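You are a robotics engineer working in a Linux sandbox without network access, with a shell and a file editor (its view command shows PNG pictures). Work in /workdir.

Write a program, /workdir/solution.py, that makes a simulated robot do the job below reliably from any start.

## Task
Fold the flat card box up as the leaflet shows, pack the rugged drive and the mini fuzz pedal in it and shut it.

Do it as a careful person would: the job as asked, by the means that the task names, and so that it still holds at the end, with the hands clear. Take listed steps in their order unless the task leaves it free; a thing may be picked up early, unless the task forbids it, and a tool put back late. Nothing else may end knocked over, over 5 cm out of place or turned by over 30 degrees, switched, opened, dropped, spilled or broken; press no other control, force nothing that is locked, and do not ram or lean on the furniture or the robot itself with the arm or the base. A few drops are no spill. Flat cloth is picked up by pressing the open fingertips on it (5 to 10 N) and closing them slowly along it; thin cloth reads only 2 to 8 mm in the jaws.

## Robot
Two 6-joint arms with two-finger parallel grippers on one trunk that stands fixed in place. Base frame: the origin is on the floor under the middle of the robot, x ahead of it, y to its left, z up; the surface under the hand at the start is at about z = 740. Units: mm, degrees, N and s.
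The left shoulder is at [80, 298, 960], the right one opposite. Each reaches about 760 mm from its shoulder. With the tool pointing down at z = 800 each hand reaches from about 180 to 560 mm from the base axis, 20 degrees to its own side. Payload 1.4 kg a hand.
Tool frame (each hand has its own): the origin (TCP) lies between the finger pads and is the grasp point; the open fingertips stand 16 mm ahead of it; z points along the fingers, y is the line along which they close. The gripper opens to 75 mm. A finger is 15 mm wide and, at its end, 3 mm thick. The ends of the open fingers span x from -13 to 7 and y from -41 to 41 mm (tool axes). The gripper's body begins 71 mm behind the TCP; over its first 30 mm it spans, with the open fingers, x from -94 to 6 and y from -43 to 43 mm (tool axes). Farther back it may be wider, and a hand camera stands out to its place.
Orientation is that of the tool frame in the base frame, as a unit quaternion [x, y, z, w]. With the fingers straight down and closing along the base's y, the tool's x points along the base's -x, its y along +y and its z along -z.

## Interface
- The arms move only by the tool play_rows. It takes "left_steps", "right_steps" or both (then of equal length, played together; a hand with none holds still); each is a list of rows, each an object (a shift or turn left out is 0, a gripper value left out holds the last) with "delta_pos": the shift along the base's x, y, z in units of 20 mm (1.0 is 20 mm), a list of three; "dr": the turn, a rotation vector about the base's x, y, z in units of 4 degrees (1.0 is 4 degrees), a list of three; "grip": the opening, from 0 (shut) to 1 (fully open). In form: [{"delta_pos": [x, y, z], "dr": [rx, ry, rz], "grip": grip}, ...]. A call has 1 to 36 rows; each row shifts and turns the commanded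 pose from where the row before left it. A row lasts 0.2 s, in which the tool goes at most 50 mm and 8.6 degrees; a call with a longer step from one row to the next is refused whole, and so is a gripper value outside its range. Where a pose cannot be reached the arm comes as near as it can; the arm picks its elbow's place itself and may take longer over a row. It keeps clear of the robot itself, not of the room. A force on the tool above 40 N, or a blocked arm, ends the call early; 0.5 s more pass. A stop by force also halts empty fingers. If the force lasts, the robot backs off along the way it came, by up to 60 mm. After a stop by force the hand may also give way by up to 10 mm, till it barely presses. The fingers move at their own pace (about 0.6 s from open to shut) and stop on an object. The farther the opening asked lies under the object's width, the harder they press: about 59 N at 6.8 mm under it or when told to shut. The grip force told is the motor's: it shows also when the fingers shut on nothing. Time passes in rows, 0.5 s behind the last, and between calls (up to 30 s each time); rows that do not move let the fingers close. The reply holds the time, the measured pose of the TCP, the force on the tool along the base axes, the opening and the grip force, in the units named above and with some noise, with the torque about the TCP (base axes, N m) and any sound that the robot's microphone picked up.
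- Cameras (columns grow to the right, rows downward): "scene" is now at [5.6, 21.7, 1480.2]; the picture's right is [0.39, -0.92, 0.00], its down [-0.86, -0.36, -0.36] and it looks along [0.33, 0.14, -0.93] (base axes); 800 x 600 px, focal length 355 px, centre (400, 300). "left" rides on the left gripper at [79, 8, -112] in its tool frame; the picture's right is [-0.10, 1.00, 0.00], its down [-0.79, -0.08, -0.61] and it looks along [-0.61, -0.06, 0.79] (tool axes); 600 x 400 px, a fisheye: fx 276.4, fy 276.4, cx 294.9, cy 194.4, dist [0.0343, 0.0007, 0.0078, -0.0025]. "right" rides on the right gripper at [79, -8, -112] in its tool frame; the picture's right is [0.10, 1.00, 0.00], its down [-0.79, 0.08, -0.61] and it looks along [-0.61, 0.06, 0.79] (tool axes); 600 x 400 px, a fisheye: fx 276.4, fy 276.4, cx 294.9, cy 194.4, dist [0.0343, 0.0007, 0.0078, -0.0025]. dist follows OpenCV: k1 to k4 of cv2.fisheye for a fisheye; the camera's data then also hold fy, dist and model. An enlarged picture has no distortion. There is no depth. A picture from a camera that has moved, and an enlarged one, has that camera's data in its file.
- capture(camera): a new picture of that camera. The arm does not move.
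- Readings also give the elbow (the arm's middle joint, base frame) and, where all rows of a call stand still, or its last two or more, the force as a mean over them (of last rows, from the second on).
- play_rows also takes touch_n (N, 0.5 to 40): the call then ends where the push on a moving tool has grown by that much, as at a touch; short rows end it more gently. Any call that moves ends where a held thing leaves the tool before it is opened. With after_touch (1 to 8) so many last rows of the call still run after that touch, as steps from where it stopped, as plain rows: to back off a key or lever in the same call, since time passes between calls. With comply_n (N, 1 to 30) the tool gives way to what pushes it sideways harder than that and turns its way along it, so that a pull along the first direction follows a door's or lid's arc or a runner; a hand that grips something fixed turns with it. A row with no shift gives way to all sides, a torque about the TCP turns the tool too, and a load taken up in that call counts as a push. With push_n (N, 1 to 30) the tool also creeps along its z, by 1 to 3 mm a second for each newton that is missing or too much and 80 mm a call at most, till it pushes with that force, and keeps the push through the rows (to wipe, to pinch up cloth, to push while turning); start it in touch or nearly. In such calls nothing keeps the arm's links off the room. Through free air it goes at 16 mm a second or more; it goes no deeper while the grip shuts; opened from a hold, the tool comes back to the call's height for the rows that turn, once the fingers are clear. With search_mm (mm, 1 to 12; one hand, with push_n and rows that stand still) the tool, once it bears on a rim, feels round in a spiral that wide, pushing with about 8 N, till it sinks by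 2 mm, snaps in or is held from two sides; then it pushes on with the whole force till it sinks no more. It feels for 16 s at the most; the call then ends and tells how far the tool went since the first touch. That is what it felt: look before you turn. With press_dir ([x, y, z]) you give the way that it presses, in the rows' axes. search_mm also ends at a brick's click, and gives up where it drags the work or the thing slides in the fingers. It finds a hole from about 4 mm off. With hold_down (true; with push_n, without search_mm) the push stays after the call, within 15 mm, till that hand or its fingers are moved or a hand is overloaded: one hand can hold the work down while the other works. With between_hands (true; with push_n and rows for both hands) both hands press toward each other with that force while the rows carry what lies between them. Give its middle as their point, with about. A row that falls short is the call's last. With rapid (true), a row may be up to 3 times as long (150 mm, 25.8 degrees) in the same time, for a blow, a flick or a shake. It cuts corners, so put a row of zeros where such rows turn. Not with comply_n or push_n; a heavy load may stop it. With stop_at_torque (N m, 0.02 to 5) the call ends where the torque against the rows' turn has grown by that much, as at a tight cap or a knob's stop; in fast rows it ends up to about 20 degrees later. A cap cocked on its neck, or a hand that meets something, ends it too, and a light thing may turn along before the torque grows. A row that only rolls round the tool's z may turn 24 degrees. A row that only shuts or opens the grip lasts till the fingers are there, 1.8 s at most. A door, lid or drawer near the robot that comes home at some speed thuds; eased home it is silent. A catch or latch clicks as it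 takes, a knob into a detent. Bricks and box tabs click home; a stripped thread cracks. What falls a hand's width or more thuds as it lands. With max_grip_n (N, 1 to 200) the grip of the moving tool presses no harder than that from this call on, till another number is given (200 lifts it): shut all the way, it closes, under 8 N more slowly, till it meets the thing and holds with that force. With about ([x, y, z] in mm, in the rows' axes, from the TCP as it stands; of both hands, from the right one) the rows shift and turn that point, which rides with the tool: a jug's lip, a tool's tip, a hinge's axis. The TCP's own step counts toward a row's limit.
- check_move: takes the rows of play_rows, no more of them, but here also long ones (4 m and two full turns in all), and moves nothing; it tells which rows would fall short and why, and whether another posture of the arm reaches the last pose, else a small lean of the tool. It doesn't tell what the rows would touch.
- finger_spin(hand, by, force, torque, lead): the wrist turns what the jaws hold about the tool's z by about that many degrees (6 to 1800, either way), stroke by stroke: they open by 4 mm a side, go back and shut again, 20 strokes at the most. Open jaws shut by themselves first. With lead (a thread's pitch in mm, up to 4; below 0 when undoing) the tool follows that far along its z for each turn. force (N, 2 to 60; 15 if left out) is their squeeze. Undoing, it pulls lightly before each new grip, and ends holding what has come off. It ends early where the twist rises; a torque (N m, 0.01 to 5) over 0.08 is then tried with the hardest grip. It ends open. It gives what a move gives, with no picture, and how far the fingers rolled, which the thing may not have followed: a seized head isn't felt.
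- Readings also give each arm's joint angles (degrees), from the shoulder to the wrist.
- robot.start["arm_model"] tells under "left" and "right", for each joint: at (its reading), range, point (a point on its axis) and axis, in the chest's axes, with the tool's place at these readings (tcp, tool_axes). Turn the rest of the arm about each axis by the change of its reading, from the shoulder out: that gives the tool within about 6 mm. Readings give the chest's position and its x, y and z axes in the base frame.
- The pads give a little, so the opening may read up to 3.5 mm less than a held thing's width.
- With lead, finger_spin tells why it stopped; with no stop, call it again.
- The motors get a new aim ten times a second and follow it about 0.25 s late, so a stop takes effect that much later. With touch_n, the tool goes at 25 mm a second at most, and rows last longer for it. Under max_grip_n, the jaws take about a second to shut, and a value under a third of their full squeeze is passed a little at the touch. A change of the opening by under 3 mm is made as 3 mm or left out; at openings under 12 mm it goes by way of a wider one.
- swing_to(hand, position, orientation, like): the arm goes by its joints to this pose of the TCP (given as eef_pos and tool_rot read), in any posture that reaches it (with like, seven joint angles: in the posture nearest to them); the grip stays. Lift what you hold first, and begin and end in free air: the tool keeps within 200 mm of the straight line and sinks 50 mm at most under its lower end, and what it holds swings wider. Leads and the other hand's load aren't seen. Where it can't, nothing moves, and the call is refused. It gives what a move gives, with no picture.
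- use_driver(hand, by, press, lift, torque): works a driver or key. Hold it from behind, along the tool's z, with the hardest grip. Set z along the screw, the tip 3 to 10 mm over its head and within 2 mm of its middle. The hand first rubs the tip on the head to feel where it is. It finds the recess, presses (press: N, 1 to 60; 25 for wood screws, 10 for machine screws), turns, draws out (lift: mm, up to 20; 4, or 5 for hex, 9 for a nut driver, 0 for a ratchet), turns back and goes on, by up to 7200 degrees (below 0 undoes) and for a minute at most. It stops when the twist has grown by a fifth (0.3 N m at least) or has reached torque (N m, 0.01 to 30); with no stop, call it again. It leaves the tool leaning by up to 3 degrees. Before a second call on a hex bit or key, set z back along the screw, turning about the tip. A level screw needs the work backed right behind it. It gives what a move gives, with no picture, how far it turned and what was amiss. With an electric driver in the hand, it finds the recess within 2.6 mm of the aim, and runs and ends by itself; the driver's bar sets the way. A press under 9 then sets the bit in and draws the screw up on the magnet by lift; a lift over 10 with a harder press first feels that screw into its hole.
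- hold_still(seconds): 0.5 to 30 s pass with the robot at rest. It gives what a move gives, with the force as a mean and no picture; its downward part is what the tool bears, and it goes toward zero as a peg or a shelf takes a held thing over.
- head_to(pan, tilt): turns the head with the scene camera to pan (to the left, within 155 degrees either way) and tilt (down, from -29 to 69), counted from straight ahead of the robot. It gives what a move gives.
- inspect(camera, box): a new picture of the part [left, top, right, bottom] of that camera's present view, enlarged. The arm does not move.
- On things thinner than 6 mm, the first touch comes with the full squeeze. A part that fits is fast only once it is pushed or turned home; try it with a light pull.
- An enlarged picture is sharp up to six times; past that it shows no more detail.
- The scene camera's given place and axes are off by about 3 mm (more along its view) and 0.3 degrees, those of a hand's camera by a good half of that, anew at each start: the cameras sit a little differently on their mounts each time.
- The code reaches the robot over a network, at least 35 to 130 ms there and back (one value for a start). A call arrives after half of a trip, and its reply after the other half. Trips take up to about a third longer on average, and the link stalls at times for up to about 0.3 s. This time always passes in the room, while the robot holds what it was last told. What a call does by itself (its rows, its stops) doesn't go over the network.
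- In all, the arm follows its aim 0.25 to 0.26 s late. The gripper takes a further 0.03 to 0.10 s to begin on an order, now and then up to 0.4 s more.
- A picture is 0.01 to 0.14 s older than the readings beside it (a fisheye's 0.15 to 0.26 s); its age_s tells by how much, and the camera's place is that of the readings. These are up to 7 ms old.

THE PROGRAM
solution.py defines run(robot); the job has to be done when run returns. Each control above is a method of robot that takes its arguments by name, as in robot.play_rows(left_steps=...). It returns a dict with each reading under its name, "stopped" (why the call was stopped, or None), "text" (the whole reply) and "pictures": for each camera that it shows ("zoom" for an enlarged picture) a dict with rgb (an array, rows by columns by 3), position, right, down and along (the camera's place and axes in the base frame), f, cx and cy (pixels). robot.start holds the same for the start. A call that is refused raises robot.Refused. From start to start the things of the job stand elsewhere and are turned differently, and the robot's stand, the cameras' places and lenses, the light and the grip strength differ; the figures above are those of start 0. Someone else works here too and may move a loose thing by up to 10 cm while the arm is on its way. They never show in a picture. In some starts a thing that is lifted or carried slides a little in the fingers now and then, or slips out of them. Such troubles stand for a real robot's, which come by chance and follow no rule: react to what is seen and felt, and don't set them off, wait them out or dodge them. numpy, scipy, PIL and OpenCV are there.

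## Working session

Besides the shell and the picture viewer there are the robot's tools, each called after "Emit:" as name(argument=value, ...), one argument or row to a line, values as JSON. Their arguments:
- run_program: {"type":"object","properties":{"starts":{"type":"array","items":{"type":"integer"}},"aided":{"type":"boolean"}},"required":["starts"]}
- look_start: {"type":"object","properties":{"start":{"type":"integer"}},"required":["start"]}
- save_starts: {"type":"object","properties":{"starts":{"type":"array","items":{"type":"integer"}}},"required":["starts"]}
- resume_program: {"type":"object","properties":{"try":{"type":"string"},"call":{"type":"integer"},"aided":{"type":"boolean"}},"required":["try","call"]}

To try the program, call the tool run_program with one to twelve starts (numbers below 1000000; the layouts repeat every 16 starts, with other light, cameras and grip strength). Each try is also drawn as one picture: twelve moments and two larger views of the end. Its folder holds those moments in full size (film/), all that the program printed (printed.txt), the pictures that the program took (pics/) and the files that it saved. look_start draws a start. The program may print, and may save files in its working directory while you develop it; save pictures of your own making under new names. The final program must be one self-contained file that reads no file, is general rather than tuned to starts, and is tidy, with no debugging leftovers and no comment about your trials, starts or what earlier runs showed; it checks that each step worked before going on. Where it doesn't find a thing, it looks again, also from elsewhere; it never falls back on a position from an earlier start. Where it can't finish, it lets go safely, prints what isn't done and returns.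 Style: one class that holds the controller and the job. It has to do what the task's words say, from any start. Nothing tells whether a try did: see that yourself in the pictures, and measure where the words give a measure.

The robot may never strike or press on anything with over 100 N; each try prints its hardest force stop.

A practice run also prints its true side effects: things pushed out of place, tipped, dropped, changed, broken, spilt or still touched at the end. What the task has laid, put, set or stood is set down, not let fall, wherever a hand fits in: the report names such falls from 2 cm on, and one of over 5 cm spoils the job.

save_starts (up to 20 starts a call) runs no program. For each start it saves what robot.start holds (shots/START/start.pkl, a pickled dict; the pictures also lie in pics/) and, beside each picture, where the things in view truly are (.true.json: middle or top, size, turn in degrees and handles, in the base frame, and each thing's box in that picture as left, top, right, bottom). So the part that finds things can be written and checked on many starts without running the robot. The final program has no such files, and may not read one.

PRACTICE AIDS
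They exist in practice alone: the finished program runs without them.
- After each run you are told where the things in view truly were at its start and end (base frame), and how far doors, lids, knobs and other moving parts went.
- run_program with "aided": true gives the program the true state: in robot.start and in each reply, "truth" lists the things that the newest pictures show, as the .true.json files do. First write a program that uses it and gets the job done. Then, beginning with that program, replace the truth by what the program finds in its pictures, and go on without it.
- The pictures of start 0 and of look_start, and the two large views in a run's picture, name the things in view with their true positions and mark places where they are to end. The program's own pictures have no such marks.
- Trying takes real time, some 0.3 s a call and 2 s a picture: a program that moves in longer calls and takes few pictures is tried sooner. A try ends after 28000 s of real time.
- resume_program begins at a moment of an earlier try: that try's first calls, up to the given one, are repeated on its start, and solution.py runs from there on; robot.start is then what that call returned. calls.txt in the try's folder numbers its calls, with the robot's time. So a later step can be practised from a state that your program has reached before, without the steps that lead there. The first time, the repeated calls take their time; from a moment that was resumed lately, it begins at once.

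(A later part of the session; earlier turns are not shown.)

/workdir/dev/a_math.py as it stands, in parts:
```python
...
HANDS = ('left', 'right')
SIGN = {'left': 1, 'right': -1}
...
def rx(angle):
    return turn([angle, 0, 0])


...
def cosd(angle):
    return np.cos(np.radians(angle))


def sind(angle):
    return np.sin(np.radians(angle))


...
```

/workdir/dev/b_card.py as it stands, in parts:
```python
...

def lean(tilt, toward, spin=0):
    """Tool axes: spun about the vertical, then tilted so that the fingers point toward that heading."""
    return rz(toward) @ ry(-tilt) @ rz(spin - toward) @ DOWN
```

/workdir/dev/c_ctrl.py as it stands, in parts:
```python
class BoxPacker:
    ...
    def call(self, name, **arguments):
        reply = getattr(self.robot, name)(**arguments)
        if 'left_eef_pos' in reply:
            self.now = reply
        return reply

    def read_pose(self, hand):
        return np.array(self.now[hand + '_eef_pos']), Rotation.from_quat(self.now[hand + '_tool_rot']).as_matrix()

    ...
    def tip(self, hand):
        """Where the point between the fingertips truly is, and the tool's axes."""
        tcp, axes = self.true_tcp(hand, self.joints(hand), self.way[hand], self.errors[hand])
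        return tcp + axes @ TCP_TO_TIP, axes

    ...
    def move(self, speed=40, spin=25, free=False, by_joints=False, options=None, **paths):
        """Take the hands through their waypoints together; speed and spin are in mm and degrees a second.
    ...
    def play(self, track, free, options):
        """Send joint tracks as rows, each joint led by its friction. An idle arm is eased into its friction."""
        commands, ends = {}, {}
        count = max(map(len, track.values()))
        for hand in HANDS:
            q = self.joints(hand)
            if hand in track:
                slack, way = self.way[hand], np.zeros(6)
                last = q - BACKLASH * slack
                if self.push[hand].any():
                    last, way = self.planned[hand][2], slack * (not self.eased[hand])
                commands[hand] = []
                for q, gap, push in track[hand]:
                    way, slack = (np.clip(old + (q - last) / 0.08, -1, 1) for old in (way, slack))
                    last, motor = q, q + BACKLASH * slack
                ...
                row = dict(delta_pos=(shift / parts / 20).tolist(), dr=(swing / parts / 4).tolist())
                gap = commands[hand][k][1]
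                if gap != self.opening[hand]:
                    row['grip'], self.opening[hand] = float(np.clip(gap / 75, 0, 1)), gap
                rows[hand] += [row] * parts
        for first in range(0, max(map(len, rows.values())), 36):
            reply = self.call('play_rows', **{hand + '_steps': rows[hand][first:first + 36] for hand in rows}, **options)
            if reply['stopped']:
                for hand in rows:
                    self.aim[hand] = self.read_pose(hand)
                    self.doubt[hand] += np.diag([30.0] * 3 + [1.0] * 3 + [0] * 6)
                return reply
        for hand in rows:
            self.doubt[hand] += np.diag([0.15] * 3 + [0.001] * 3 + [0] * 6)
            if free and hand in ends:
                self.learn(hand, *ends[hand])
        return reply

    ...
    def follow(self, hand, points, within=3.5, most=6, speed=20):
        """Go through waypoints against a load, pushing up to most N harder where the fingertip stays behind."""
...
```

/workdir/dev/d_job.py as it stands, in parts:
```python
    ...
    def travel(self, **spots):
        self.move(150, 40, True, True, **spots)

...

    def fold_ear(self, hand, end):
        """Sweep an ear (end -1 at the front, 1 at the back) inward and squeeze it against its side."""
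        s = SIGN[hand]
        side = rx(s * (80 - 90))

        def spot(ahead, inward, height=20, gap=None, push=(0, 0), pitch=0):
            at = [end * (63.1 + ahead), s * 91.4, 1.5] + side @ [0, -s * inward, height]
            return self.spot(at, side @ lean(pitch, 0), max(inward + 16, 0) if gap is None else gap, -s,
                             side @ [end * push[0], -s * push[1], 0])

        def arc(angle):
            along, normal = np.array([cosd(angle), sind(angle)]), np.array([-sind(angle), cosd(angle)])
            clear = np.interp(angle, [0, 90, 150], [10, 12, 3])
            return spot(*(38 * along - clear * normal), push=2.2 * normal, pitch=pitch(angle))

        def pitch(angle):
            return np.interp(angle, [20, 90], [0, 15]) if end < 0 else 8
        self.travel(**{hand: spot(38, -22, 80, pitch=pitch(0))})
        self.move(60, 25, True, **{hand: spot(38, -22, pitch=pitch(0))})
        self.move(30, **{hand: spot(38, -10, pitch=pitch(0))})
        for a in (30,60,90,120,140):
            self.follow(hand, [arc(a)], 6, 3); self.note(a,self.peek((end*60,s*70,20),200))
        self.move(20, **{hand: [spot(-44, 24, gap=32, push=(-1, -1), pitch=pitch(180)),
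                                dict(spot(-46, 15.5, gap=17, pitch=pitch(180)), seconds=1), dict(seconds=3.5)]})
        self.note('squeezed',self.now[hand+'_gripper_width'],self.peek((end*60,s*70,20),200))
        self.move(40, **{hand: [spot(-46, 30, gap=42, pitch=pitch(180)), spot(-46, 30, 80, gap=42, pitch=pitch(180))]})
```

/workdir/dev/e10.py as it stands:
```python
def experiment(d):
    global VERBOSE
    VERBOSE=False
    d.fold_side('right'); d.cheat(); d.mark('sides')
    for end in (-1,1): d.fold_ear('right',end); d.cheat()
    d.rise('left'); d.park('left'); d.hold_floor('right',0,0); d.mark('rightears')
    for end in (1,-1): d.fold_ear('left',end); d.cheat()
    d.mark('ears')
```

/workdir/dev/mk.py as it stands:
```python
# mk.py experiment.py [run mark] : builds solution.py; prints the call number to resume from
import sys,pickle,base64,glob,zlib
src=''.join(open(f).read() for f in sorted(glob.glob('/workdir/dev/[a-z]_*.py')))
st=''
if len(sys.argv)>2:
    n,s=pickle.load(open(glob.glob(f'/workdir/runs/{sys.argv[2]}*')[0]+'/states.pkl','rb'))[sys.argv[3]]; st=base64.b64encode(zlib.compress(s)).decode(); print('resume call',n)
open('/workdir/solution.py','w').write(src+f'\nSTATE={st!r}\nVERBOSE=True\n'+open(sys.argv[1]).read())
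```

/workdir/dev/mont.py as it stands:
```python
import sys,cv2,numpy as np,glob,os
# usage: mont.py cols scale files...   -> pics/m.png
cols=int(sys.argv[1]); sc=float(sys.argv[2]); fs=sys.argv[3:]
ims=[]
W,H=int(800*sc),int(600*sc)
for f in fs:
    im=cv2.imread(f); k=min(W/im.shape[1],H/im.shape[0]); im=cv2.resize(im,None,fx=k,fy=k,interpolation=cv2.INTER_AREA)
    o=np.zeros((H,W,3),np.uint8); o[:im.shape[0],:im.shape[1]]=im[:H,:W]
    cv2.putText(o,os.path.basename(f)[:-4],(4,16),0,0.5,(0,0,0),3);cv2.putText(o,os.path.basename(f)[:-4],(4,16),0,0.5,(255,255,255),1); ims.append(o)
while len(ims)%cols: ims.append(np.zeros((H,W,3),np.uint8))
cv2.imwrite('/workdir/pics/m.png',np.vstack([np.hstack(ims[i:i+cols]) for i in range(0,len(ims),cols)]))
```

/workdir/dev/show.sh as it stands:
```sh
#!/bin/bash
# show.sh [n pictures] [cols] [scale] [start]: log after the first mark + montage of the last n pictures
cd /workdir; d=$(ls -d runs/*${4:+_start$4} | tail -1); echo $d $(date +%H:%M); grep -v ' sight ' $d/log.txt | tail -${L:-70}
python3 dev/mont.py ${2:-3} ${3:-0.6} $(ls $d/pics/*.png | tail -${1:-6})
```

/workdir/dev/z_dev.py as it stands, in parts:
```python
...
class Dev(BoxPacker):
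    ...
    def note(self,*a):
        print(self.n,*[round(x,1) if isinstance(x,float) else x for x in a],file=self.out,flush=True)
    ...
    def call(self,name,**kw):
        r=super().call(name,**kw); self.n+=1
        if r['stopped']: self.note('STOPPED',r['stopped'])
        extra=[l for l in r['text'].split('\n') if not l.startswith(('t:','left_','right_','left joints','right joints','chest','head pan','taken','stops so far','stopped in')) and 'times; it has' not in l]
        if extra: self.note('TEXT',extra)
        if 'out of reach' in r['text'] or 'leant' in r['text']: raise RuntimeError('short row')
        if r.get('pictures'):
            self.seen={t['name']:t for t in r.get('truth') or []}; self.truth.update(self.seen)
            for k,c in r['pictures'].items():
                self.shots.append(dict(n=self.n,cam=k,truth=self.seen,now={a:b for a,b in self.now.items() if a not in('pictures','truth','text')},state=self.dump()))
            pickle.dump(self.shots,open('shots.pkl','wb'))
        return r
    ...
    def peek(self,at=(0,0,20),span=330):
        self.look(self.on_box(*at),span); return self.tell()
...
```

Emit:
resume_program(
  try="028_start12",
  call=121,
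  aided=true,
)

```text
start 12: the program ran to its end; ended at 275 s after 72 calls; force stops 0; side effects: none; picture: runs/029_start12/film.png
truly, at the start (base frame, mm): flat card box middle [441.0, 22.0, 741.0], turned -90.0 degrees; rugged drive middle [571.0, -219.0, 749.0], turned 153.0 degrees; flat card box inside top [443.0, 22.0, 743.0], turned -90.0 degrees; mini fuzz pedal middle [374.0, -228.0, 756.0], turned 29.0 degrees; flat card box inner wall middle [303.0, 22.0, 741.0], turned to -0.0 degrees (shut 90.0, open 0.0); flat card box wall top middle [328.0, 22.0, 741.0], turned to -0.0 degrees (shut 90.0, open 0.0); cleaner bottle cap middle [341.0, -470.0, 748.0], turned 90.0 degrees; flat card box front wall middle [353.0, 22.0, 741.0], turned to -0.0 degrees (shut 90.0, open 0.0); flat card box left front ear middle [350.0, 135.0, 741.0], turned to -0.0 degrees (shut 90.0, open 0.0); flat card box right front ear middle [351.0, -91.0, 741.0], turned to -0.0 degrees (shut 90.0, open 0.0); flat card box left side middle [441.0, 135.0, 741.0], turned to 0.0 degrees (shut 90.0, open 0.0); flat card box right side middle [441.0, -91.0, 741.0], turned to 0.0 degrees (shut 90.0, open 0.0); duster middle [486.0, -394.0, 756.0], its own corners [[472.0, -278.0, 742.0], [413.0, -367.0, 741.0], [402.0, -487.0, 741.0], [553.0, -401.0, 741.0]], 29% lying open; flat card box back wall middle [529.0, 22.0, 741.0], turned to -0.0 degrees (shut 90.0, open 0.0); flat card box left back ear middle [528.0, 135.0, 741.0], turned to 0.0 degrees (shut 90.0, open 0.0); flat card box right back ear middle [529.0, -91.0, 741.0], turned to 0.0 degrees (shut 90.0, open 0.0)
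truly, at the end (base frame, mm): flat card box middle [409.0, 135.0, 742.0], turned -85.0 degrees; rugged drive middle [571.0, -219.0, 749.0], turned 153.0 degrees; flat card box inside top [411.0, 135.0, 743.0], turned -85.0 degrees; mini fuzz pedal middle [374.0, -228.0, 756.0], turned 29.0 degrees; flat card box right side middle [417.0, 38.0, 762.0], turned to 74.8 degrees (shut 90.0, open 0.0); flat card box right back ear middle [504.0, 45.0, 762.0], turned to 1.4 degrees (shut 90.0, open 0.0); flat card box right front ear middle [327.0, 32.0, 763.0], turned to 2.6 degrees (shut 90.0, open 0.0); flat card box back wall middle [497.0, 142.0, 742.0], turned to -0.0 degrees (shut 90.0, open 0.0); flat card box right lid wing middle [591.0, 46.0, 742.0], turned to 0.0 degrees (shut 90.0, open 0.0); flat card box front wall middle [321.0, 127.0, 742.0], turned to 0.2 degrees (shut 90.0, open 0.0); flat card box wall top middle [296.0, 125.0, 742.0], turned to -0.5 degrees (shut 90.0, open 0.0); flat card box lid middle [580.0, 149.0, 742.0], turned to 0.0 degrees (shut 90.0, open 0.0); flat card box inner wall middle [272.0, 123.0, 741.0], turned to -0.0 degrees (shut 90.0, open 0.0); flat card box left side middle [401.0, 231.0, 763.0], turned to 75.8 degrees (shut 90.0, open 0.0); flat card box left back ear middle [489.0, 238.0, 762.0], turned to 0.0 degrees (shut 90.0, open 0.0); flat card box left front ear middle [311.0, 224.0, 762.0], turned to 0.1 degrees (shut 90.0, open 0.0)
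truly, parts that move: flat card box inner wall turns from 90 (shut) to 0 (open) degrees: -0 at the start, -0 to -0 on the way, -0 at the end; flat card box wall top turns from 90 (shut) to 0 (open) degrees: -0 at the start, -2.2 to -0 on the way, -0.5 at the end; flat card box front wall turns from 90 (shut) to 0 (open) degrees: -0 at the start, -0.6 to 0.2 on the way, 0.2 at the end; flat card box left front ear turns from 90 (shut) to 0 (open) degrees: -0 at the start, -0 to 0.1 on the way, 0.1 at the end; flat card box right front ear turns from 90 (shut) to 0 (open) degrees: -0 at the start, -2.1 to 15.1 on the way, 2.6 at the end; flat card box left side turns from 90 (shut) to 0 (open) degrees: 0 at the start, 0 to 132.5 on the way, 75.8 at the end; flat card box right side turns from 90 (shut) to 0 (open) degrees: 0 at the start, 0 to 135.4 on the way, 74.8 at the end; flat card box back wall turns from 90 (shut) to 0 (open) degrees: -0 at the start, -0 to 0.2 on the way, -0 at the end
EXC
```

```bash
cd /workdir && L=90 dev/show.sh 14 5 0.4
```

```text
runs/029_start12 05:15
133 flicked ls=76 rs=5 box=[393, 75, 741],0,t0
133 === MARK flickright t 194.6
136 under [   2.5 -130.8    1.9] [-0.2 -3.6 -5.5] ls=76 rs=7 box=[393, 75, 741],0,t0
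137    follow [  -0.  -114.3   15.6] lack 1.5 [-2.8  3.3 -1.4] push 4.3
138    follow [  -0.  -109.4   25.8] lack 6.6 [-3.1  5.6  2. ] push 5.0
139    follow [  -0.  -109.4   25.8] lack 4.5 [-3.   4.3 -0.2] push 6.3
140    follow [  -0.  -109.4   25.8] lack 0.4 [-3.2  2.4 -4.5] push 7.2
141    follow [  -0.  -102.    34.5] lack -6.4 [-3.1 -4.6 -9.2] push 7.7
142    follow [  0.  -94.7  39.6] lack -7.3 [-3.1 -7.4 -8.7] push 6.7
143    follow [ -0.  -86.7  42.6] lack -2.5 [-2.7 -4.2 -6.5] push 5.5
144    follow [ -0.  -78.2  43.3] lack -1.2 [-2.2 -3.7 -3.5] push 5.3
145    follow [  0.  -70.9  42.2] lack 0.0 [-2.2 -3.2 -3.2] push 5.2
146    follow [ -0.  -64.1  39.5] lack -1.2 [-2.  -4.7 -1.7] push 5.5
147    follow [ -0.  -58.4  35.6] lack -1.1 [-2.  -4.7 -0.9] push 5.5
149 held [  2.3 -64.7  26.3] [-7.6 -7.   5.8] ls=76 rb=-2 rf=-2 rs=135 box=[393, 75, 741],0,t0
151 CHEAT ls=76 rb=-1 rf=-1 rs=78 box=[393, 75, 741],0,t0
151 === MARK sides t 219.5
155    follow [-101.3  -97.9   20.7] lack -0.5 [-2.3 -0.5  2.6] push 2.2
156 30 ls=76 rb=-1 rf=11 rs=97 box=[393, 75, 741],0,t0
157    follow [-91.9 -89.3  22.2] lack 12.0 [ 4.4 14.3  5.5] push 2.2
158    follow [-91.9 -89.3  22.2] lack 12.1 [ 3.9 14.3  5.4] push 3.7
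159    follow [-91.9 -89.3  22.2] lack 11.6 [ 3.  14.1  5.3] push 5.2
160    follow [-91.9 -89.3  22.2] lack 11.6 [ 2.9 14.2  5.3] push 5.2
161 60 ls=76 rb=-1 rf=14 rs=100 T=-2 box=[393, 75, 741],0,t0
162    follow [-75.1 -84.   23.1] lack 18.8 [18.  26.1  6.9] push 2.2
163    follow [-75.1 -84.   23.1] lack 18.1 [16.9 26.9  6.9] push 3.7
164 STOPPED stopped in row 1 (right hand): the arm was blocked (hand on something outside); the commanded pose is now the measured one
164    follow [-75.1 -84.   23.1] lack 17.2 [15.4 29.1  7.6] push 5.2
165 STOPPED stopped in row 2 (right hand): the arm was blocked (hand on something outside); the commanded pose is now the measured one
165    follow [-75.1 -84.   23.1] lack 5.6 [ 3.9 26.6  6.8] push 5.2
166 90 F=-1 ls=76 rb=-1 rf=15 rs=100 T=-2 box=[399, 79, 742],0,t0
167    follow [-50.6 -84.7  23. ] lack -6.0 [-1.  11.6  1.4] push 2.2
168 120 ls=76 rb=-1 rf=3 rs=83 box=[419, 102, 742],-2,t0
169    follow [-36.9 -89.   22.2] lack -10.8 [-2.  12.8  3.6] push 2.2
170 140 ls=76 rb=-1 rf=3 rs=79 box=[419, 102, 742],-2,t0
172 squeezed 16.6 ls=76 rb=-1 rf=3 rs=79 box=[419, 102, 742],-2,t0
174 CHEAT ls=76 rb=-1 rf=3 rs=78 box=[420, 107, 742],-3,t0
178    follow [101.3 -97.9  20.7] lack -9.7 [ -2.2 -12.   -5.7] push 2.2
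179 30 ls=76 rb=2 rf=3 rs=79 box=[415, 129, 742],2,t0
180    follow [ 91.9 -89.3  22.2] lack -9.7 [10.6 -3.1  2.9] push 2.2
181 60 ls=76 rb=2 rf=3 rs=79 box=[411, 140, 741],2,t0
182    follow [ 75.1 -84.   23.1] lack -15.2 [16.   2.3  6. ] push 2.2
183 90 ls=76 rb=2 rf=3 rs=79 box=[406, 148, 741],2,t0
184    follow [ 50.6 -84.7  23. ] lack -17.6 [15.6  8.4  7.6] push 2.2
185 120 ls=76 rb=2 rf=3 rs=78 box=[407, 148, 741],2,t0
186    follow [ 36.9 -89.   22.2] lack -18.0 [12.1 13.   8.1] push 2.2
187 140 ls=76 rb=2 rf=3 rs=78 box=[407, 148, 741],2,t0
189 squeezed 17.0 ls=76 rb=1 rf=3 rs=78 box=[407, 148, 741],2,t0
191 CHEAT ls=76 rb=1 rf=3 rs=78 box=[407, 148, 741],2,t0
193 TEXT ['left hand out of reach, approached as far as the arm can: row 10 (row 10: joint 4 at its end (1 is at the shoulder); short by 28.0 mm and 3.0 degrees)']
193 EXC [('experiment', 731), ('park', 398), ('move', 693), ('move', 318), ('play', 665), ('play', 360), ('call', 685)] RuntimeError('short row')
193 === MARK end t 275.4
```

View /workdir/pics/m.png

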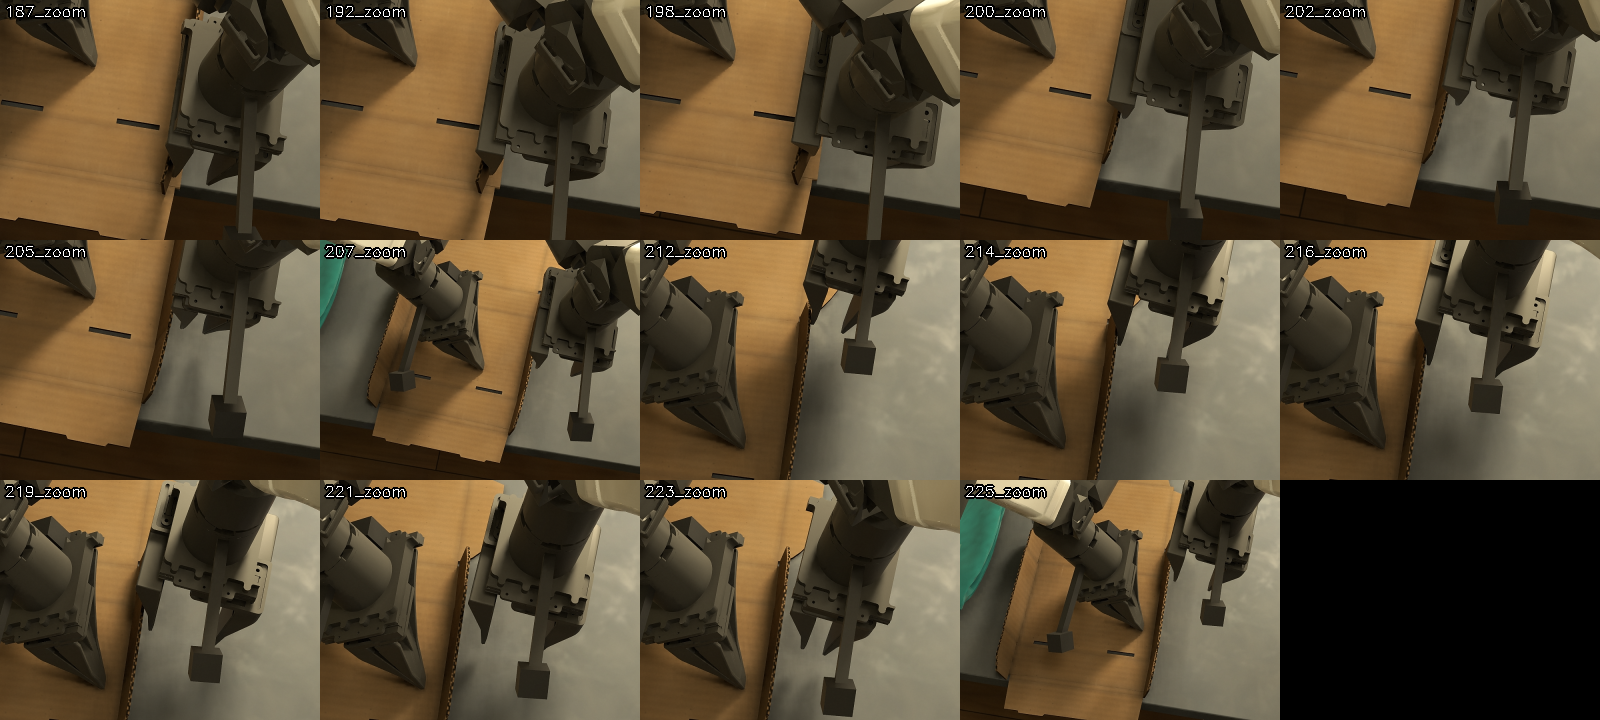

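```bash
cd /workdir
python3 - <<'E'
p='/workdir/dev/c_ctrl.py'; s=open(p).read()
s=s.replace("""                for hand in rows:
                    self.aim[hand] = self.read_pose(hand)
""","""                for hand in HANDS:
                    self.aim[hand], self.eased[hand] = self.read_pose(hand), False
""")
open(p,'w').write(s)
p='/workdir/dev/z_dev.py'; s=open(p).read()
s=s.replace("if 'out of reach' in r['text'] or","if r['stopped'] or 'out of reach' in r['text'] or")
open(p,'w').write(s)
p='/workdir/dev/d_job.py'; s=open(p).read()
s=s[:s.index("    def fold_ear")]
s+='''    def fold_ear(self, hand, end):
        """Sweep an ear (end -1 at the front, 1 at the back) inward and squeeze it against its side."""
        s = SIGN[hand]
        side = rx(-7 * s)

        def spot(ahead, inward, height=15, gap=0, tilt=0, push=(0, 0), **more):
            pitch = np.interp(ahead, [10, 40], [15, 0]) if end < 0 else 6
            at = [end * (63.1 + ahead), s * 91.4, 1.5] + side @ [0, -s * inward, height]
            return self.spot(at, side @ rx(-s * tilt) @ lean(pitch, 0), gap, -s, side @ [end * push[0], -s * push[1], 0], **more)

        def arc(angle, radius, clear, gap, tilt):
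            along, normal = np.array([cosd(angle), sind(angle)]), np.array([-sind(angle), cosd(angle)])
            return spot(*(radius * along - clear * normal), 14, gap, tilt, 2.5 * normal)
        self.travel(**{hand: spot(42, -20, 80, tilt=30)})
        self.move(60, 25, True, **{hand: spot(42, -16, tilt=30)})
        self.move(30, **{hand: spot(42, -5, 14, tilt=30)})
        for a in ((20,42,6,0,30),(40,42,8,0,30),(60,42,9,0,25),(70,42,11,52,5),(90,40,12,56,0),(115,38,9,54,0),(140,40,5,42,0)):
            self.follow(hand, [arc(*a)], 7, 3); self.note(a[0],self.peek((end*60,s*70,20),200))
        self.move(20, **{hand: [spot(-44, 24, gap=32, push=(-1, -1)), spot(-46, 15.5, gap=17, seconds=1), dict(seconds=3.5)]})
        self.note('squeezed',self.now[hand+'_gripper_width'],self.peek((end*60,s*70,20),200))
        self.move(40, **{hand: [spot(-46, 30, gap=42), spot(-46, 30, 80, gap=42)]})
'''
open(p,'w').write(s)
E
sed -i "/fold_side/d" dev/e10.py
python3 dev/mk.py dev/e10.py 029 sides
```

```text
resume call 151
```

Emit:
resume_program(
  try="029_start12",
  call=151,
  aided=true,
)

```text
start 12: the program ran to its end; ended at 342 s after 103 calls; force stops 0; side effects: post box is still touched; picture: runs/030_start12/film.png
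truly, at the start (base frame, mm): flat card box middle [441.0, 22.0, 741.0], turned -90.0 degrees; rugged drive middle [571.0, -219.0, 749.0], turned 153.0 degrees; flat card box inside top [443.0, 22.0, 743.0], turned -90.0 degrees; mini fuzz pedal middle [374.0, -228.0, 756.0], turned 29.0 degrees; flat card box inner wall middle [303.0, 22.0, 741.0], turned to -0.0 degrees (shut 90.0, open 0.0); flat card box wall top middle [328.0, 22.0, 741.0], turned to -0.0 degrees (shut 90.0, open 0.0); cleaner bottle cap middle [341.0, -470.0, 748.0], turned 90.0 degrees; flat card box front wall middle [353.0, 22.0, 741.0], turned to -0.0 degrees (shut 90.0, open 0.0); flat card box left front ear middle [350.0, 135.0, 741.0], turned to -0.0 degrees (shut 90.0, open 0.0); flat card box right front ear middle [351.0, -91.0, 741.0], turned to -0.0 degrees (shut 90.0, open 0.0); flat card box left side middle [441.0, 135.0, 741.0], turned to 0.0 degrees (shut 90.0, open 0.0); flat card box right side middle [441.0, -91.0, 741.0], turned to 0.0 degrees (shut 90.0, open 0.0); duster middle [486.0, -394.0, 756.0], its own corners [[472.0, -278.0, 742.0], [413.0, -367.0, 741.0], [402.0, -487.0, 741.0], [553.0, -401.0, 741.0]], 29% lying open; flat card box back wall middle [529.0, 22.0, 741.0], turned to -0.0 degrees (shut 90.0, open 0.0); flat card box left back ear middle [528.0, 135.0, 741.0], turned to 0.0 degrees (shut 90.0, open 0.0); flat card box right back ear middle [529.0, -91.0, 741.0], turned to 0.0 degrees (shut 90.0, open 0.0)
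truly, at the end (base frame, mm): flat card box middle [394.0, 76.0, 741.0], turned -90.0 degrees; rugged drive middle [571.0, -219.0, 749.0], turned 153.0 degrees; flat card box inside top [395.0, 76.0, 743.0], turned -90.0 degrees; mini fuzz pedal middle [374.0, -228.0, 756.0], turned 29.0 degrees; flat card box right front ear middle [334.0, 7.0, 768.0], turned to 97.0 degrees (shut 90.0, open 0.0); flat card box left side middle [393.0, 173.0, 763.0], turned to 76.6 degrees (shut 90.0, open 0.0); flat card box right side middle [394.0, -19.0, 763.0], turned to 78.3 degrees (shut 90.0, open 0.0); flat card box front wall middle [305.0, 76.0, 742.0], turned to 0.0 degrees (shut 90.0, open 0.0); flat card box left front ear middle [308.0, 158.0, 766.0], turned to 33.3 degrees (shut 90.0, open 0.0); flat card box back wall middle [482.0, 77.0, 741.0], turned to 0.1 degrees (shut 90.0, open 0.0); flat card box wall top middle [281.0, 76.0, 742.0], turned to -0.0 degrees (shut 90.0, open 0.0); flat card box left back ear middle [453.0, 150.0, 768.0], turned to 98.0 degrees (shut 90.0, open 0.0); flat card box right back ear middle [475.0, -3.0, 766.0], turned to 42.8 degrees (shut 90.0, open 0.0); flat card box inner wall middle [256.0, 76.0, 742.0], turned to -0.0 degrees (shut 90.0, open 0.0); flat card box lid middle [565.0, 77.0, 742.0], turned to -0.1 degrees (shut 90.0, open 0.0); flat card box right lid wing middle [568.0, -26.0, 742.0], turned to 0.0 degrees (shut 90.0, open 0.0)
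truly, parts that move: flat card box inner wall turns from 90 (shut) to 0 (open) degrees: -0 at the start, -0 to -0 on the way, -0 at the end; flat card box wall top turns from 90 (shut) to 0 (open) degrees: -0 at the start, -0 to -0 on the way, -0 at the end; flat card box front wall turns from 90 (shut) to 0 (open) degrees: -0 at the start, -0.2 to -0 on the way, 0 at the end; flat card box left front ear turns from 90 (shut) to 0 (open) degrees: -0 at the start, -0 to 69.3 on the way, 33.3 at the end; flat card box right front ear turns from 90 (shut) to 0 (open) degrees: -0 at the start, -2.1 to 167.4 on the way, 97 at the end; flat card box left side turns from 90 (shut) to 0 (open) degrees: 0 at the start, 0 to 92 on the way, 76.6 at the end; flat card box right side turns from 90 (shut) to 0 (open) degrees: 0 at the start, 0 to 135.4 on the way, 78.3 at the end; flat card box back wall turns from 90 (shut) to 0 (open) degrees: -0 at the start, -0 to 0.3 on the way, 0.1 at the end
```

```bash
cd /workdir && L=90 dev/show.sh 10 5 0.4
```

```text
runs/030_start12 05:20
155    follow [-104.6  -84.4   16.5] lack -5.4 [-4.3 -4.5 -3.9] push 2.5
156 20 ls=76 rb=-1 rf=24 rs=82 box=[393, 75, 741],0,t0
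157    follow [-100.4  -72.4   17.9] lack -1.5 [-2.4 -0.8 -1.8] push 2.5
158 40 ls=76 rb=-1 rf=33 rs=90 box=[393, 75, 741],0,t0
159    follow [-91.9 -61.5  19.3] lack 7.6 [3.4 7.6 1.4] push 2.5
160    follow [-91.9 -61.5  19.3] lack 7.4 [2.5 7.9 1.5] push 4.0
161    follow [-91.9 -61.5  19.3] lack 7.3 [1.8 8.  1.7] push 5.5
162    follow [-91.9 -61.5  19.3] lack 7.0 [1.6 7.9 1.6] push 5.5
163 60 ls=76 rb=-1 rf=36 rs=94 box=[393, 75, 741],0,t0
164    follow [-87.8 -83.1  14.3] lack 14.9 [ 7.3 20.9  2.2] push 2.5
165    follow [-87.8 -83.1  14.3] lack 14.5 [ 6.1 21.8  2.2] push 4.0
166    follow [-87.8 -83.1  14.3] lack 14.2 [ 5.3 21.8  2.3] push 5.5
167    follow [-87.8 -83.1  14.3] lack 14.2 [ 5.3 21.7  2.3] push 5.5
168 70 ls=76 rb=-1 rf=36 rs=94 box=[393, 76, 741],0,t0
169    follow [-75.1 -81.2  16.9] lack 17.2 [16.2 29.3  3.2] push 2.5
170    follow [-75.1 -81.2  16.9] lack 17.1 [15.7 29.6  3. ] push 4.0
171    follow [-75.1 -81.2  16.9] lack 16.0 [14.1 30.5  2.9] push 5.5
172    follow [-75.1 -81.2  16.9] lack 15.6 [13.8 30.6  2.9] push 5.5
173 90 ls=76 rb=-1 rf=37 rs=94 box=[393, 76, 741],0,t0
174    follow [-55.2 -81.9  16.8] lack 18.5 [33.3 29.9  2.5] push 2.5
175    follow [-55.2 -81.9  16.8] lack 18.5 [32.9 30.3  2.4] push 4.0
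176    follow [-55.2 -81.9  16.8] lack 18.4 [32.4 30.3  2.6] push 5.5
177    follow [-55.2 -81.9  16.8] lack 18.3 [32.3 30.4  2.7] push 5.5
178 115 ls=76 rb=-1 rf=38 rs=93 box=[393, 76, 741],0,t0
179    follow [-35.7 -84.6  16.4] lack 13.6 [42.8 19.4  2.3] push 2.5
180    follow [-35.7 -84.6  16.4] lack 13.5 [42.5 19.9  2.4] push 4.0
181    follow [-35.7 -84.6  16.4] lack 5.1 [34.3 24.5  2.7] push 5.5
182 140 ls=76 rb=-1 rf=151 rs=81 box=[394, 76, 741],0,t0
184 squeezed 15.4 ls=76 rb=-1 rf=167 rs=76 box=[394, 76, 741],0,t0
186 CHEAT ls=76 rb=-1 rf=97 rs=70 box=[394, 76, 741],0,t0
190    follow [104.6 -84.4  16.5] lack -7.0 [ 2.5 -7.1 -2.4] push 2.5
191 20 ls=76 rb=36 rf=97 rs=80 box=[394, 76, 741],0,t0
192    follow [100.4 -72.4  17.9] lack -6.9 [ 4.4 -6.1 -1.9] push 2.5
193 40 ls=76 rb=55 rf=97 rs=80 box=[394, 76, 741],0,t0
194    follow [ 91.9 -61.5  19.3] lack -12.0 [11.7 -5.6  1.5] push 2.5
195 60 ls=76 rb=86 rf=97 rs=83 box=[394, 76, 741],0,t0
196    follow [ 87.8 -83.1  14.3] lack -19.2 [18.7 -7.3  1.4] push 2.5
197 70 ls=76 rb=43 rf=97 rs=78 box=[394, 76, 741],0,t0
198    follow [ 75.1 -81.2  16.9] lack -17.6 [18.4 -0.4  1.5] push 2.5
199 90 ls=76 rb=43 rf=97 rs=78 box=[394, 76, 741],0,t0
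200    follow [ 55.2 -81.9  16.8] lack -23.5 [21.2 11.1  8.1] push 2.5
201 115 ls=76 rb=43 rf=97 rs=78 box=[394, 76, 741],0,t0
202    follow [ 35.7 -84.6  16.4] lack -22.2 [16.3 15.3  8.4] push 2.5
203 140 ls=76 rb=43 rf=97 rs=78 box=[394, 76, 741],0,t0
205 squeezed 17.0 ls=76 rb=43 rf=97 rs=78 box=[394, 76, 741],0,t0
207 CHEAT ls=76 rb=43 rf=97 rs=78 box=[394, 76, 741],0,t0
212 === MARK rightears t 291.6
216    follow [104.6  84.4  16.5] lack -1.9 [3.7 1.9 2.9] push 2.5
217 20 lb=28 ls=76 rb=43 rf=97 rs=78 box=[394, 76, 741],0,t0
218    follow [100.4  72.4  17.9] lack -5.3 [8.2 1.4 2.6] push 2.5
219 40 lb=55 ls=76 rb=43 rf=97 rs=78 box=[394, 76, 741],0,t0
220    follow [91.9 61.5 19.3] lack -10.4 [11.7  2.6  4.3] push 2.5
221 60 lb=84 ls=81 rb=43 rf=97 rs=78 box=[394, 76, 741],0,t0
222    follow [87.8 83.1 14.3] lack -20.8 [20.9  6.1  4.3] push 2.5
223 70 lb=103 ls=77 rb=43 rf=97 rs=78 box=[394, 76, 741],0,t0
224    follow [75.1 81.2 16.9] lack -19.2 [20.  -3.1  6.3] push 2.5
225 90 lb=118 ls=76 rb=43 rf=97 rs=78 box=[394, 76, 741],0,t0
226    follow [55.2 81.9 16.8] lack -19.5 [17.7 -9.1  6.7] push 2.5
227 115 lb=142 ls=75 rb=43 rf=97 rs=78 box=[394, 76, 741],0,t0
228    follow [35.7 84.6 16.4] lack -19.9 [ 17.3 -11.7   6.7] push 2.5
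229 140 lb=160 ls=73 rb=43 rf=97 rs=78 box=[394, 76, 741],0,t0
231 squeezed 18.2 lb=168 ls=74 rb=43 rf=97 rs=78 box=[394, 76, 741],0,t0
233 CHEAT lb=98 ls=69 rb=43 rf=97 rs=78 box=[394, 76, 741],0,t0
237    follow [-104.6   84.4   16.5] lack 0.0 [-1.2  0.3 -0.1] push 2.5
238 20 lb=98 lf=19 ls=78 rb=43 rf=97 rs=78 box=[394, 76, 741],0,t0
239    follow [-100.4   72.4   17.9] lack 1.7 [ 0.6 -0.6  0.9] push 2.5
240 40 lb=98 lf=31 ls=89 rb=43 rf=97 rs=78 box=[394, 76, 741],0,t0
241    follow [-91.9  61.5  19.3] lack -1.3 [-2.4 -0.1 -1.1] push 2.5
242 60 lb=98 lf=69 ls=92 rb=43 rf=97 rs=78 box=[394, 76, 741],0,t0
243    follow [-87.8  83.1  14.3] lack -24.2 [-23.1   8.7  -6.2] push 2.5
244 70 lb=98 lf=33 ls=77 rb=43 rf=97 rs=78 box=[394, 76, 741],0,t0
245    follow [-75.1  81.2  16.9] lack -19.7 [-20.5   3.1  -5.3] push 2.5
246 90 lb=98 lf=33 ls=77 rb=43 rf=97 rs=78 box=[394, 76, 741],0,t0
247    follow [-55.2  81.9  16.8] lack -15.5 [-17.8  -0.9  -5.1] push 2.5
248 115 lb=98 lf=33 ls=77 rb=43 rf=97 rs=78 box=[394, 76, 741],0,t0
249    follow [-35.7  84.6  16.4] lack -11.8 [-10.5  -7.9  -1.7] push 2.5
250 140 lb=98 lf=33 ls=77 rb=43 rf=97 rs=78 box=[394, 76, 741],0,t0
252 squeezed 17.3 lb=98 lf=33 ls=80 rb=43 rf=97 rs=78 box=[394, 76, 741],0,t0
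254 CHEAT lb=98 lf=33 ls=77 rb=43 rf=97 rs=78 box=[394, 76, 741],0,t0
254 === MARK ears t 342.3
254 === MARK end t 342.3
```

```bash
cd /workdir
python3 - <<'E'
p='/workdir/dev/b_card.py'; s=open(p).read()
s=s.replace("def lean(","""def finger_reach(axes, way, depth):
    \"\"\"How far the shut fingers stand out from their tip along a direction, within depth of the tip.\"\"\"
    return max((axes @ [x, y, -up]) @ way for up in (0, depth)
               for x in (6.2 + 0.07 * up, -6.2 - 0.7 * up) for y in (3 + 0.3 * up, -3 - 0.3 * up))


def lean(""")
open(p,'w').write(s)
p='/workdir/dev/d_job.py'; s=open(p).read()
s=s[:s.index("    def fold_ear")]
s+='''    def fold_ear(self, hand, end):
        """Sweep an ear (end -1 at the front, 1 at the back) round till it nearly lies against its side."""
        s = SIGN[hand]
        side = rx(-10 * s)

        def arc(angle, back=0, up=0, force=0.0):
            tilt = np.interp(angle, [70, 130], [18, -8])
            axes = side @ (lean(tilt, -45 * s, 52 * s) if end < 0 else rx(-s * tilt) @ lean(8, 0))
            along = side @ [end * cosd(angle), -s * sind(angle), 0]
            normal = side @ [-end * sind(angle), -s * cosd(angle), 0]
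            height = np.interp(angle, [60, 110], [14, 22])
            at = ([end * 63.1, s * 91.4, 1.5 + up] + height * side[:, 2] + 38 * along
                  - (1.5 + back + finger_reach(axes, normal, 42 - height)) * normal)
            return self.spot(at, axes, push=force * normal)
        self.travel(**{hand: arc(0, 12, 65)})
        self.move(60, 25, True, **{hand: arc(0, 12)})
        for angles in ((0,15,30),(45,60),(75,90),(105,120),(135,150),(166,)):
            self.move(25, **{hand: [arc(angle, force=0.8) for angle in angles]}); self.note(angles[-1],self.tip(hand)[0]-self.planned[hand][0],self.peek((end*60,s*70,20),200))
        self.call('hold_still', seconds=3)
        self.move(40, **{hand: [arc(150), arc(150, 0, 30), arc(150, 0, 65)]})
'''
open(p,'w').write(s)
E
python3 dev/mk.py dev/e10.py 029 sides
```

```text
resume call 151
```

Emit:
resume_program(
  try="029_start12",
  call=151,
  aided=true,
)

```text
start 12: the program ran to its end; ended at 316 s after 73 calls; force stops 0; side effects: post box is still touched; post box right back ear is still touched; picture: runs/031_start12/film.png
truly, at the start (base frame, mm): flat card box middle [441.0, 22.0, 741.0], turned -90.0 degrees; rugged drive middle [571.0, -219.0, 749.0], turned 153.0 degrees; flat card box inside top [443.0, 22.0, 743.0], turned -90.0 degrees; mini fuzz pedal middle [374.0, -228.0, 756.0], turned 29.0 degrees; flat card box inner wall middle [303.0, 22.0, 741.0], turned to -0.0 degrees (shut 90.0, open 0.0); flat card box wall top middle [328.0, 22.0, 741.0], turned to -0.0 degrees (shut 90.0, open 0.0); cleaner bottle cap middle [341.0, -470.0, 748.0], turned 90.0 degrees; flat card box front wall middle [353.0, 22.0, 741.0], turned to -0.0 degrees (shut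 90.0, open 0.0); flat card box left front ear middle [350.0, 135.0, 741.0], turned to -0.0 degrees (shut 90.0, open 0.0); flat card box right front ear middle [351.0, -91.0, 741.0], turned to -0.0 degrees (shut 90.0, open 0.0); flat card box left side middle [441.0, 135.0, 741.0], turned to 0.0 degrees (shut 90.0, open 0.0); flat card box right side middle [441.0, -91.0, 741.0], turned to 0.0 degrees (shut 90.0, open 0.0); duster middle [486.0, -394.0, 756.0], its own corners [[472.0, -278.0, 742.0], [413.0, -367.0, 741.0], [402.0, -487.0, 741.0], [553.0, -401.0, 741.0]], 29% lying open; flat card box back wall middle [529.0, 22.0, 741.0], turned to -0.0 degrees (shut 90.0, open 0.0); flat card box left back ear middle [528.0, 135.0, 741.0], turned to 0.0 degrees (shut 90.0, open 0.0); flat card box right back ear middle [529.0, -91.0, 741.0], turned to 0.0 degrees (shut 90.0, open 0.0)
truly, at the end (base frame, mm): flat card box middle [393.0, 70.0, 741.0], turned -91.0 degrees; rugged drive middle [571.0, -219.0, 749.0], turned 153.0 degrees; flat card box inside top [395.0, 70.0, 743.0], turned -91.0 degrees; mini fuzz pedal middle [374.0, -228.0, 756.0], turned 29.0 degrees; flat card box front wall middle [305.0, 71.0, 742.0], turned to 0.0 degrees (shut 90.0, open 0.0); flat card box right front ear middle [329.0, 1.0, 768.0], turned to 90.9 degrees (shut 90.0, open 0.0); flat card box left front ear middle [331.0, 141.0, 769.0], turned to 90.2 degrees (shut 90.0, open 0.0); flat card box right side middle [392.0, -27.0, 763.0], turned to 77.3 degrees (shut 90.0, open 0.0); flat card box right back ear middle [453.0, -4.0, 768.0], turned to 95.3 degrees (shut 90.0, open 0.0); flat card box back wall middle [481.0, 69.0, 741.0], turned to 0.1 degrees (shut 90.0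, open 0.0); flat card box left side middle [394.0, 167.0, 762.0], turned to 75.7 degrees (shut 90.0, open 0.0); flat card box wall top middle [280.0, 71.0, 742.0], turned to -0.0 degrees (shut 90.0, open 0.0); flat card box left back ear middle [454.0, 142.0, 768.0], turned to 97.2 degrees (shut 90.0, open 0.0); flat card box inner wall middle [256.0, 71.0, 742.0], turned to -0.0 degrees (shut 90.0, open 0.0); flat card box lid middle [564.0, 67.0, 742.0], turned to -0.1 degrees (shut 90.0, open 0.0); flat card box right lid wing middle [566.0, -36.0, 742.0], turned to 0.0 degrees (shut 90.0, open 0.0)
truly, parts that move: flat card box inner wall turns from 90 (shut) to 0 (open) degrees: -0 at the start, -0 to -0 on the way, -0 at the end; flat card box wall top turns from 90 (shut) to 0 (open) degrees: -0 at the start, -0 to -0 on the way, -0 at the end; flat card box front wall turns from 90 (shut) to 0 (open) degrees: -0 at the start, -0 to -0 on the way, 0 at the end; flat card box left front ear turns from 90 (shut) to 0 (open) degrees: -0 at the start, -0 to 157.6 on the way, 90.2 at the end; flat card box right front ear turns from 90 (shut) to 0 (open) degrees: -0 at the start, -1.3 to 159 on the way, 90.9 at the end; flat card box left side turns from 90 (shut) to 0 (open) degrees: 0 at the start, 0 to 89.6 on the way, 75.7 at the end; flat card box right side turns from 90 (shut) to 0 (open) degrees: 0 at the start, 0 to 92.9 on the way, 77.3 at the end; flat card box back wall turns from 90 (shut) to 0 (open) degrees: -0 at the start, -0 to 0.1 on the way, 0.1 at the end
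```

```bash
cd /workdir && L=90 dev/show.sh 10 5 0.4
```

```text
runs/031_start12 05:23
155 30 [ 4.5 -0.6  1.4] ls=76 rb=-1 rf=29 rs=79 box=[393, 75, 741],0,t0
157 60 [ 3.8 -2.2  0.1] ls=76 rb=-1 rf=52 rs=80 box=[393, 75, 741],0,t0
159 90 [-1.8 -5.8 -6.1] ls=76 rb=-1 rf=53 rs=86 box=[393, 75, 741],0,t0
161 120 [ 1.2  1.3 -0.2] ls=76 rb=-1 rf=108 rs=91 box=[393, 75, 741],0,t0
163 150 [-4.4 -1.1  2.7] ls=76 rb=-1 rf=141 rs=93 box=[393, 75, 741],0,t0
165 166 [-7.2 -1.4  4.1] ls=76 rb=-1 rf=158 rs=93 box=[393, 75, 741],0,t0
168 CHEAT ls=76 rb=-1 rf=91 rs=78 box=[393, 75, 741],0,t0
172 30 [ 0.3 -5.7 -0.9] ls=76 rb=16 rf=91 rs=80 box=[393, 75, 741],0,t0
174 60 [-0.4 -5.9 -3.3] ls=76 rb=50 rf=91 rs=82 box=[393, 75, 741],0,t0
176 90 [ 1.3 -4.5 -3.2] ls=76 rb=94 rf=91 rs=84 box=[393, 75, 741],0,t0
178 120 [-0.3 -3.5  0.6] ls=76 rb=122 rf=91 rs=82 box=[393, 75, 741],0,t0
180 150 [-2.4 -6.9 -2.6] ls=76 rb=152 rf=91 rs=76 box=[393, 75, 741],0,t0
182 166 [-3.8 -4.2 -2.7] ls=76 rb=164 rf=91 rs=73 box=[393, 75, 741],0,t0
185 CHEAT ls=76 rb=95 rf=91 rs=71 box=[393, 75, 741],0,t0
190 === MARK rightears t 273.7
194 30 [-1.6  3.  -3.2] lb=9 ls=76 rb=95 rf=91 rs=78 box=[393, 70, 741],-1,t0
196 60 [ 0.4  6.2 -4.8] lb=39 ls=80 rb=95 rf=91 rs=78 box=[393, 70, 741],-1,t0
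198 90 [ 5.3  5.5 -5.4] lb=88 ls=87 rb=95 rf=91 rs=78 box=[393, 70, 741],-1,t0
200 120 [-2.8  1.9 -3.8] lb=136 ls=83 rb=95 rf=91 rs=77 box=[393, 70, 741],-1,t0
202 150 [-3.3  3.1 -4.7] lb=156 ls=72 rb=95 rf=91 rs=77 box=[393, 70, 741],-1,t0
204 166 [-5.8  2.8 -4.9] lb=169 ls=70 rb=95 rf=91 rs=77 box=[393, 70, 741],-1,t0
207 CHEAT lb=97 ls=69 rb=95 rf=91 rs=77 box=[393, 70, 741],-1,t0
211 30 [ 1.2 -0.1 -0.3] lb=97 lf=31 ls=73 rb=95 rf=91 rs=77 box=[393, 70, 741],-1,t0
213 60 [2.  1.5 0.7] lb=97 lf=52 ls=74 rb=95 rf=91 rs=77 box=[393, 70, 741],-1,t0
215 90 [ 1.3  0.2 -0.9] lb=97 lf=74 ls=80 rb=95 rf=91 rs=77 box=[393, 70, 741],-1,t0
217 120 [1.5 0.5 0.2] lb=97 lf=110 ls=85 rb=95 rf=91 rs=77 box=[393, 70, 741],-1,t0
219 150 [-5.8  0.9  1.3] lb=97 lf=140 ls=90 rb=95 rf=91 rs=77 box=[393, 70, 741],-1,t0
221 166 [-9.   1.4  2.9] lb=97 lf=157 ls=89 rb=95 rf=91 rs=77 box=[393, 70, 741],-1,t0
224 CHEAT lb=97 lf=90 ls=76 rb=95 rf=91 rs=77 box=[393, 70, 741],-1,t0
224 === MARK ears t 316.0
224 === MARK end t 316.0
```

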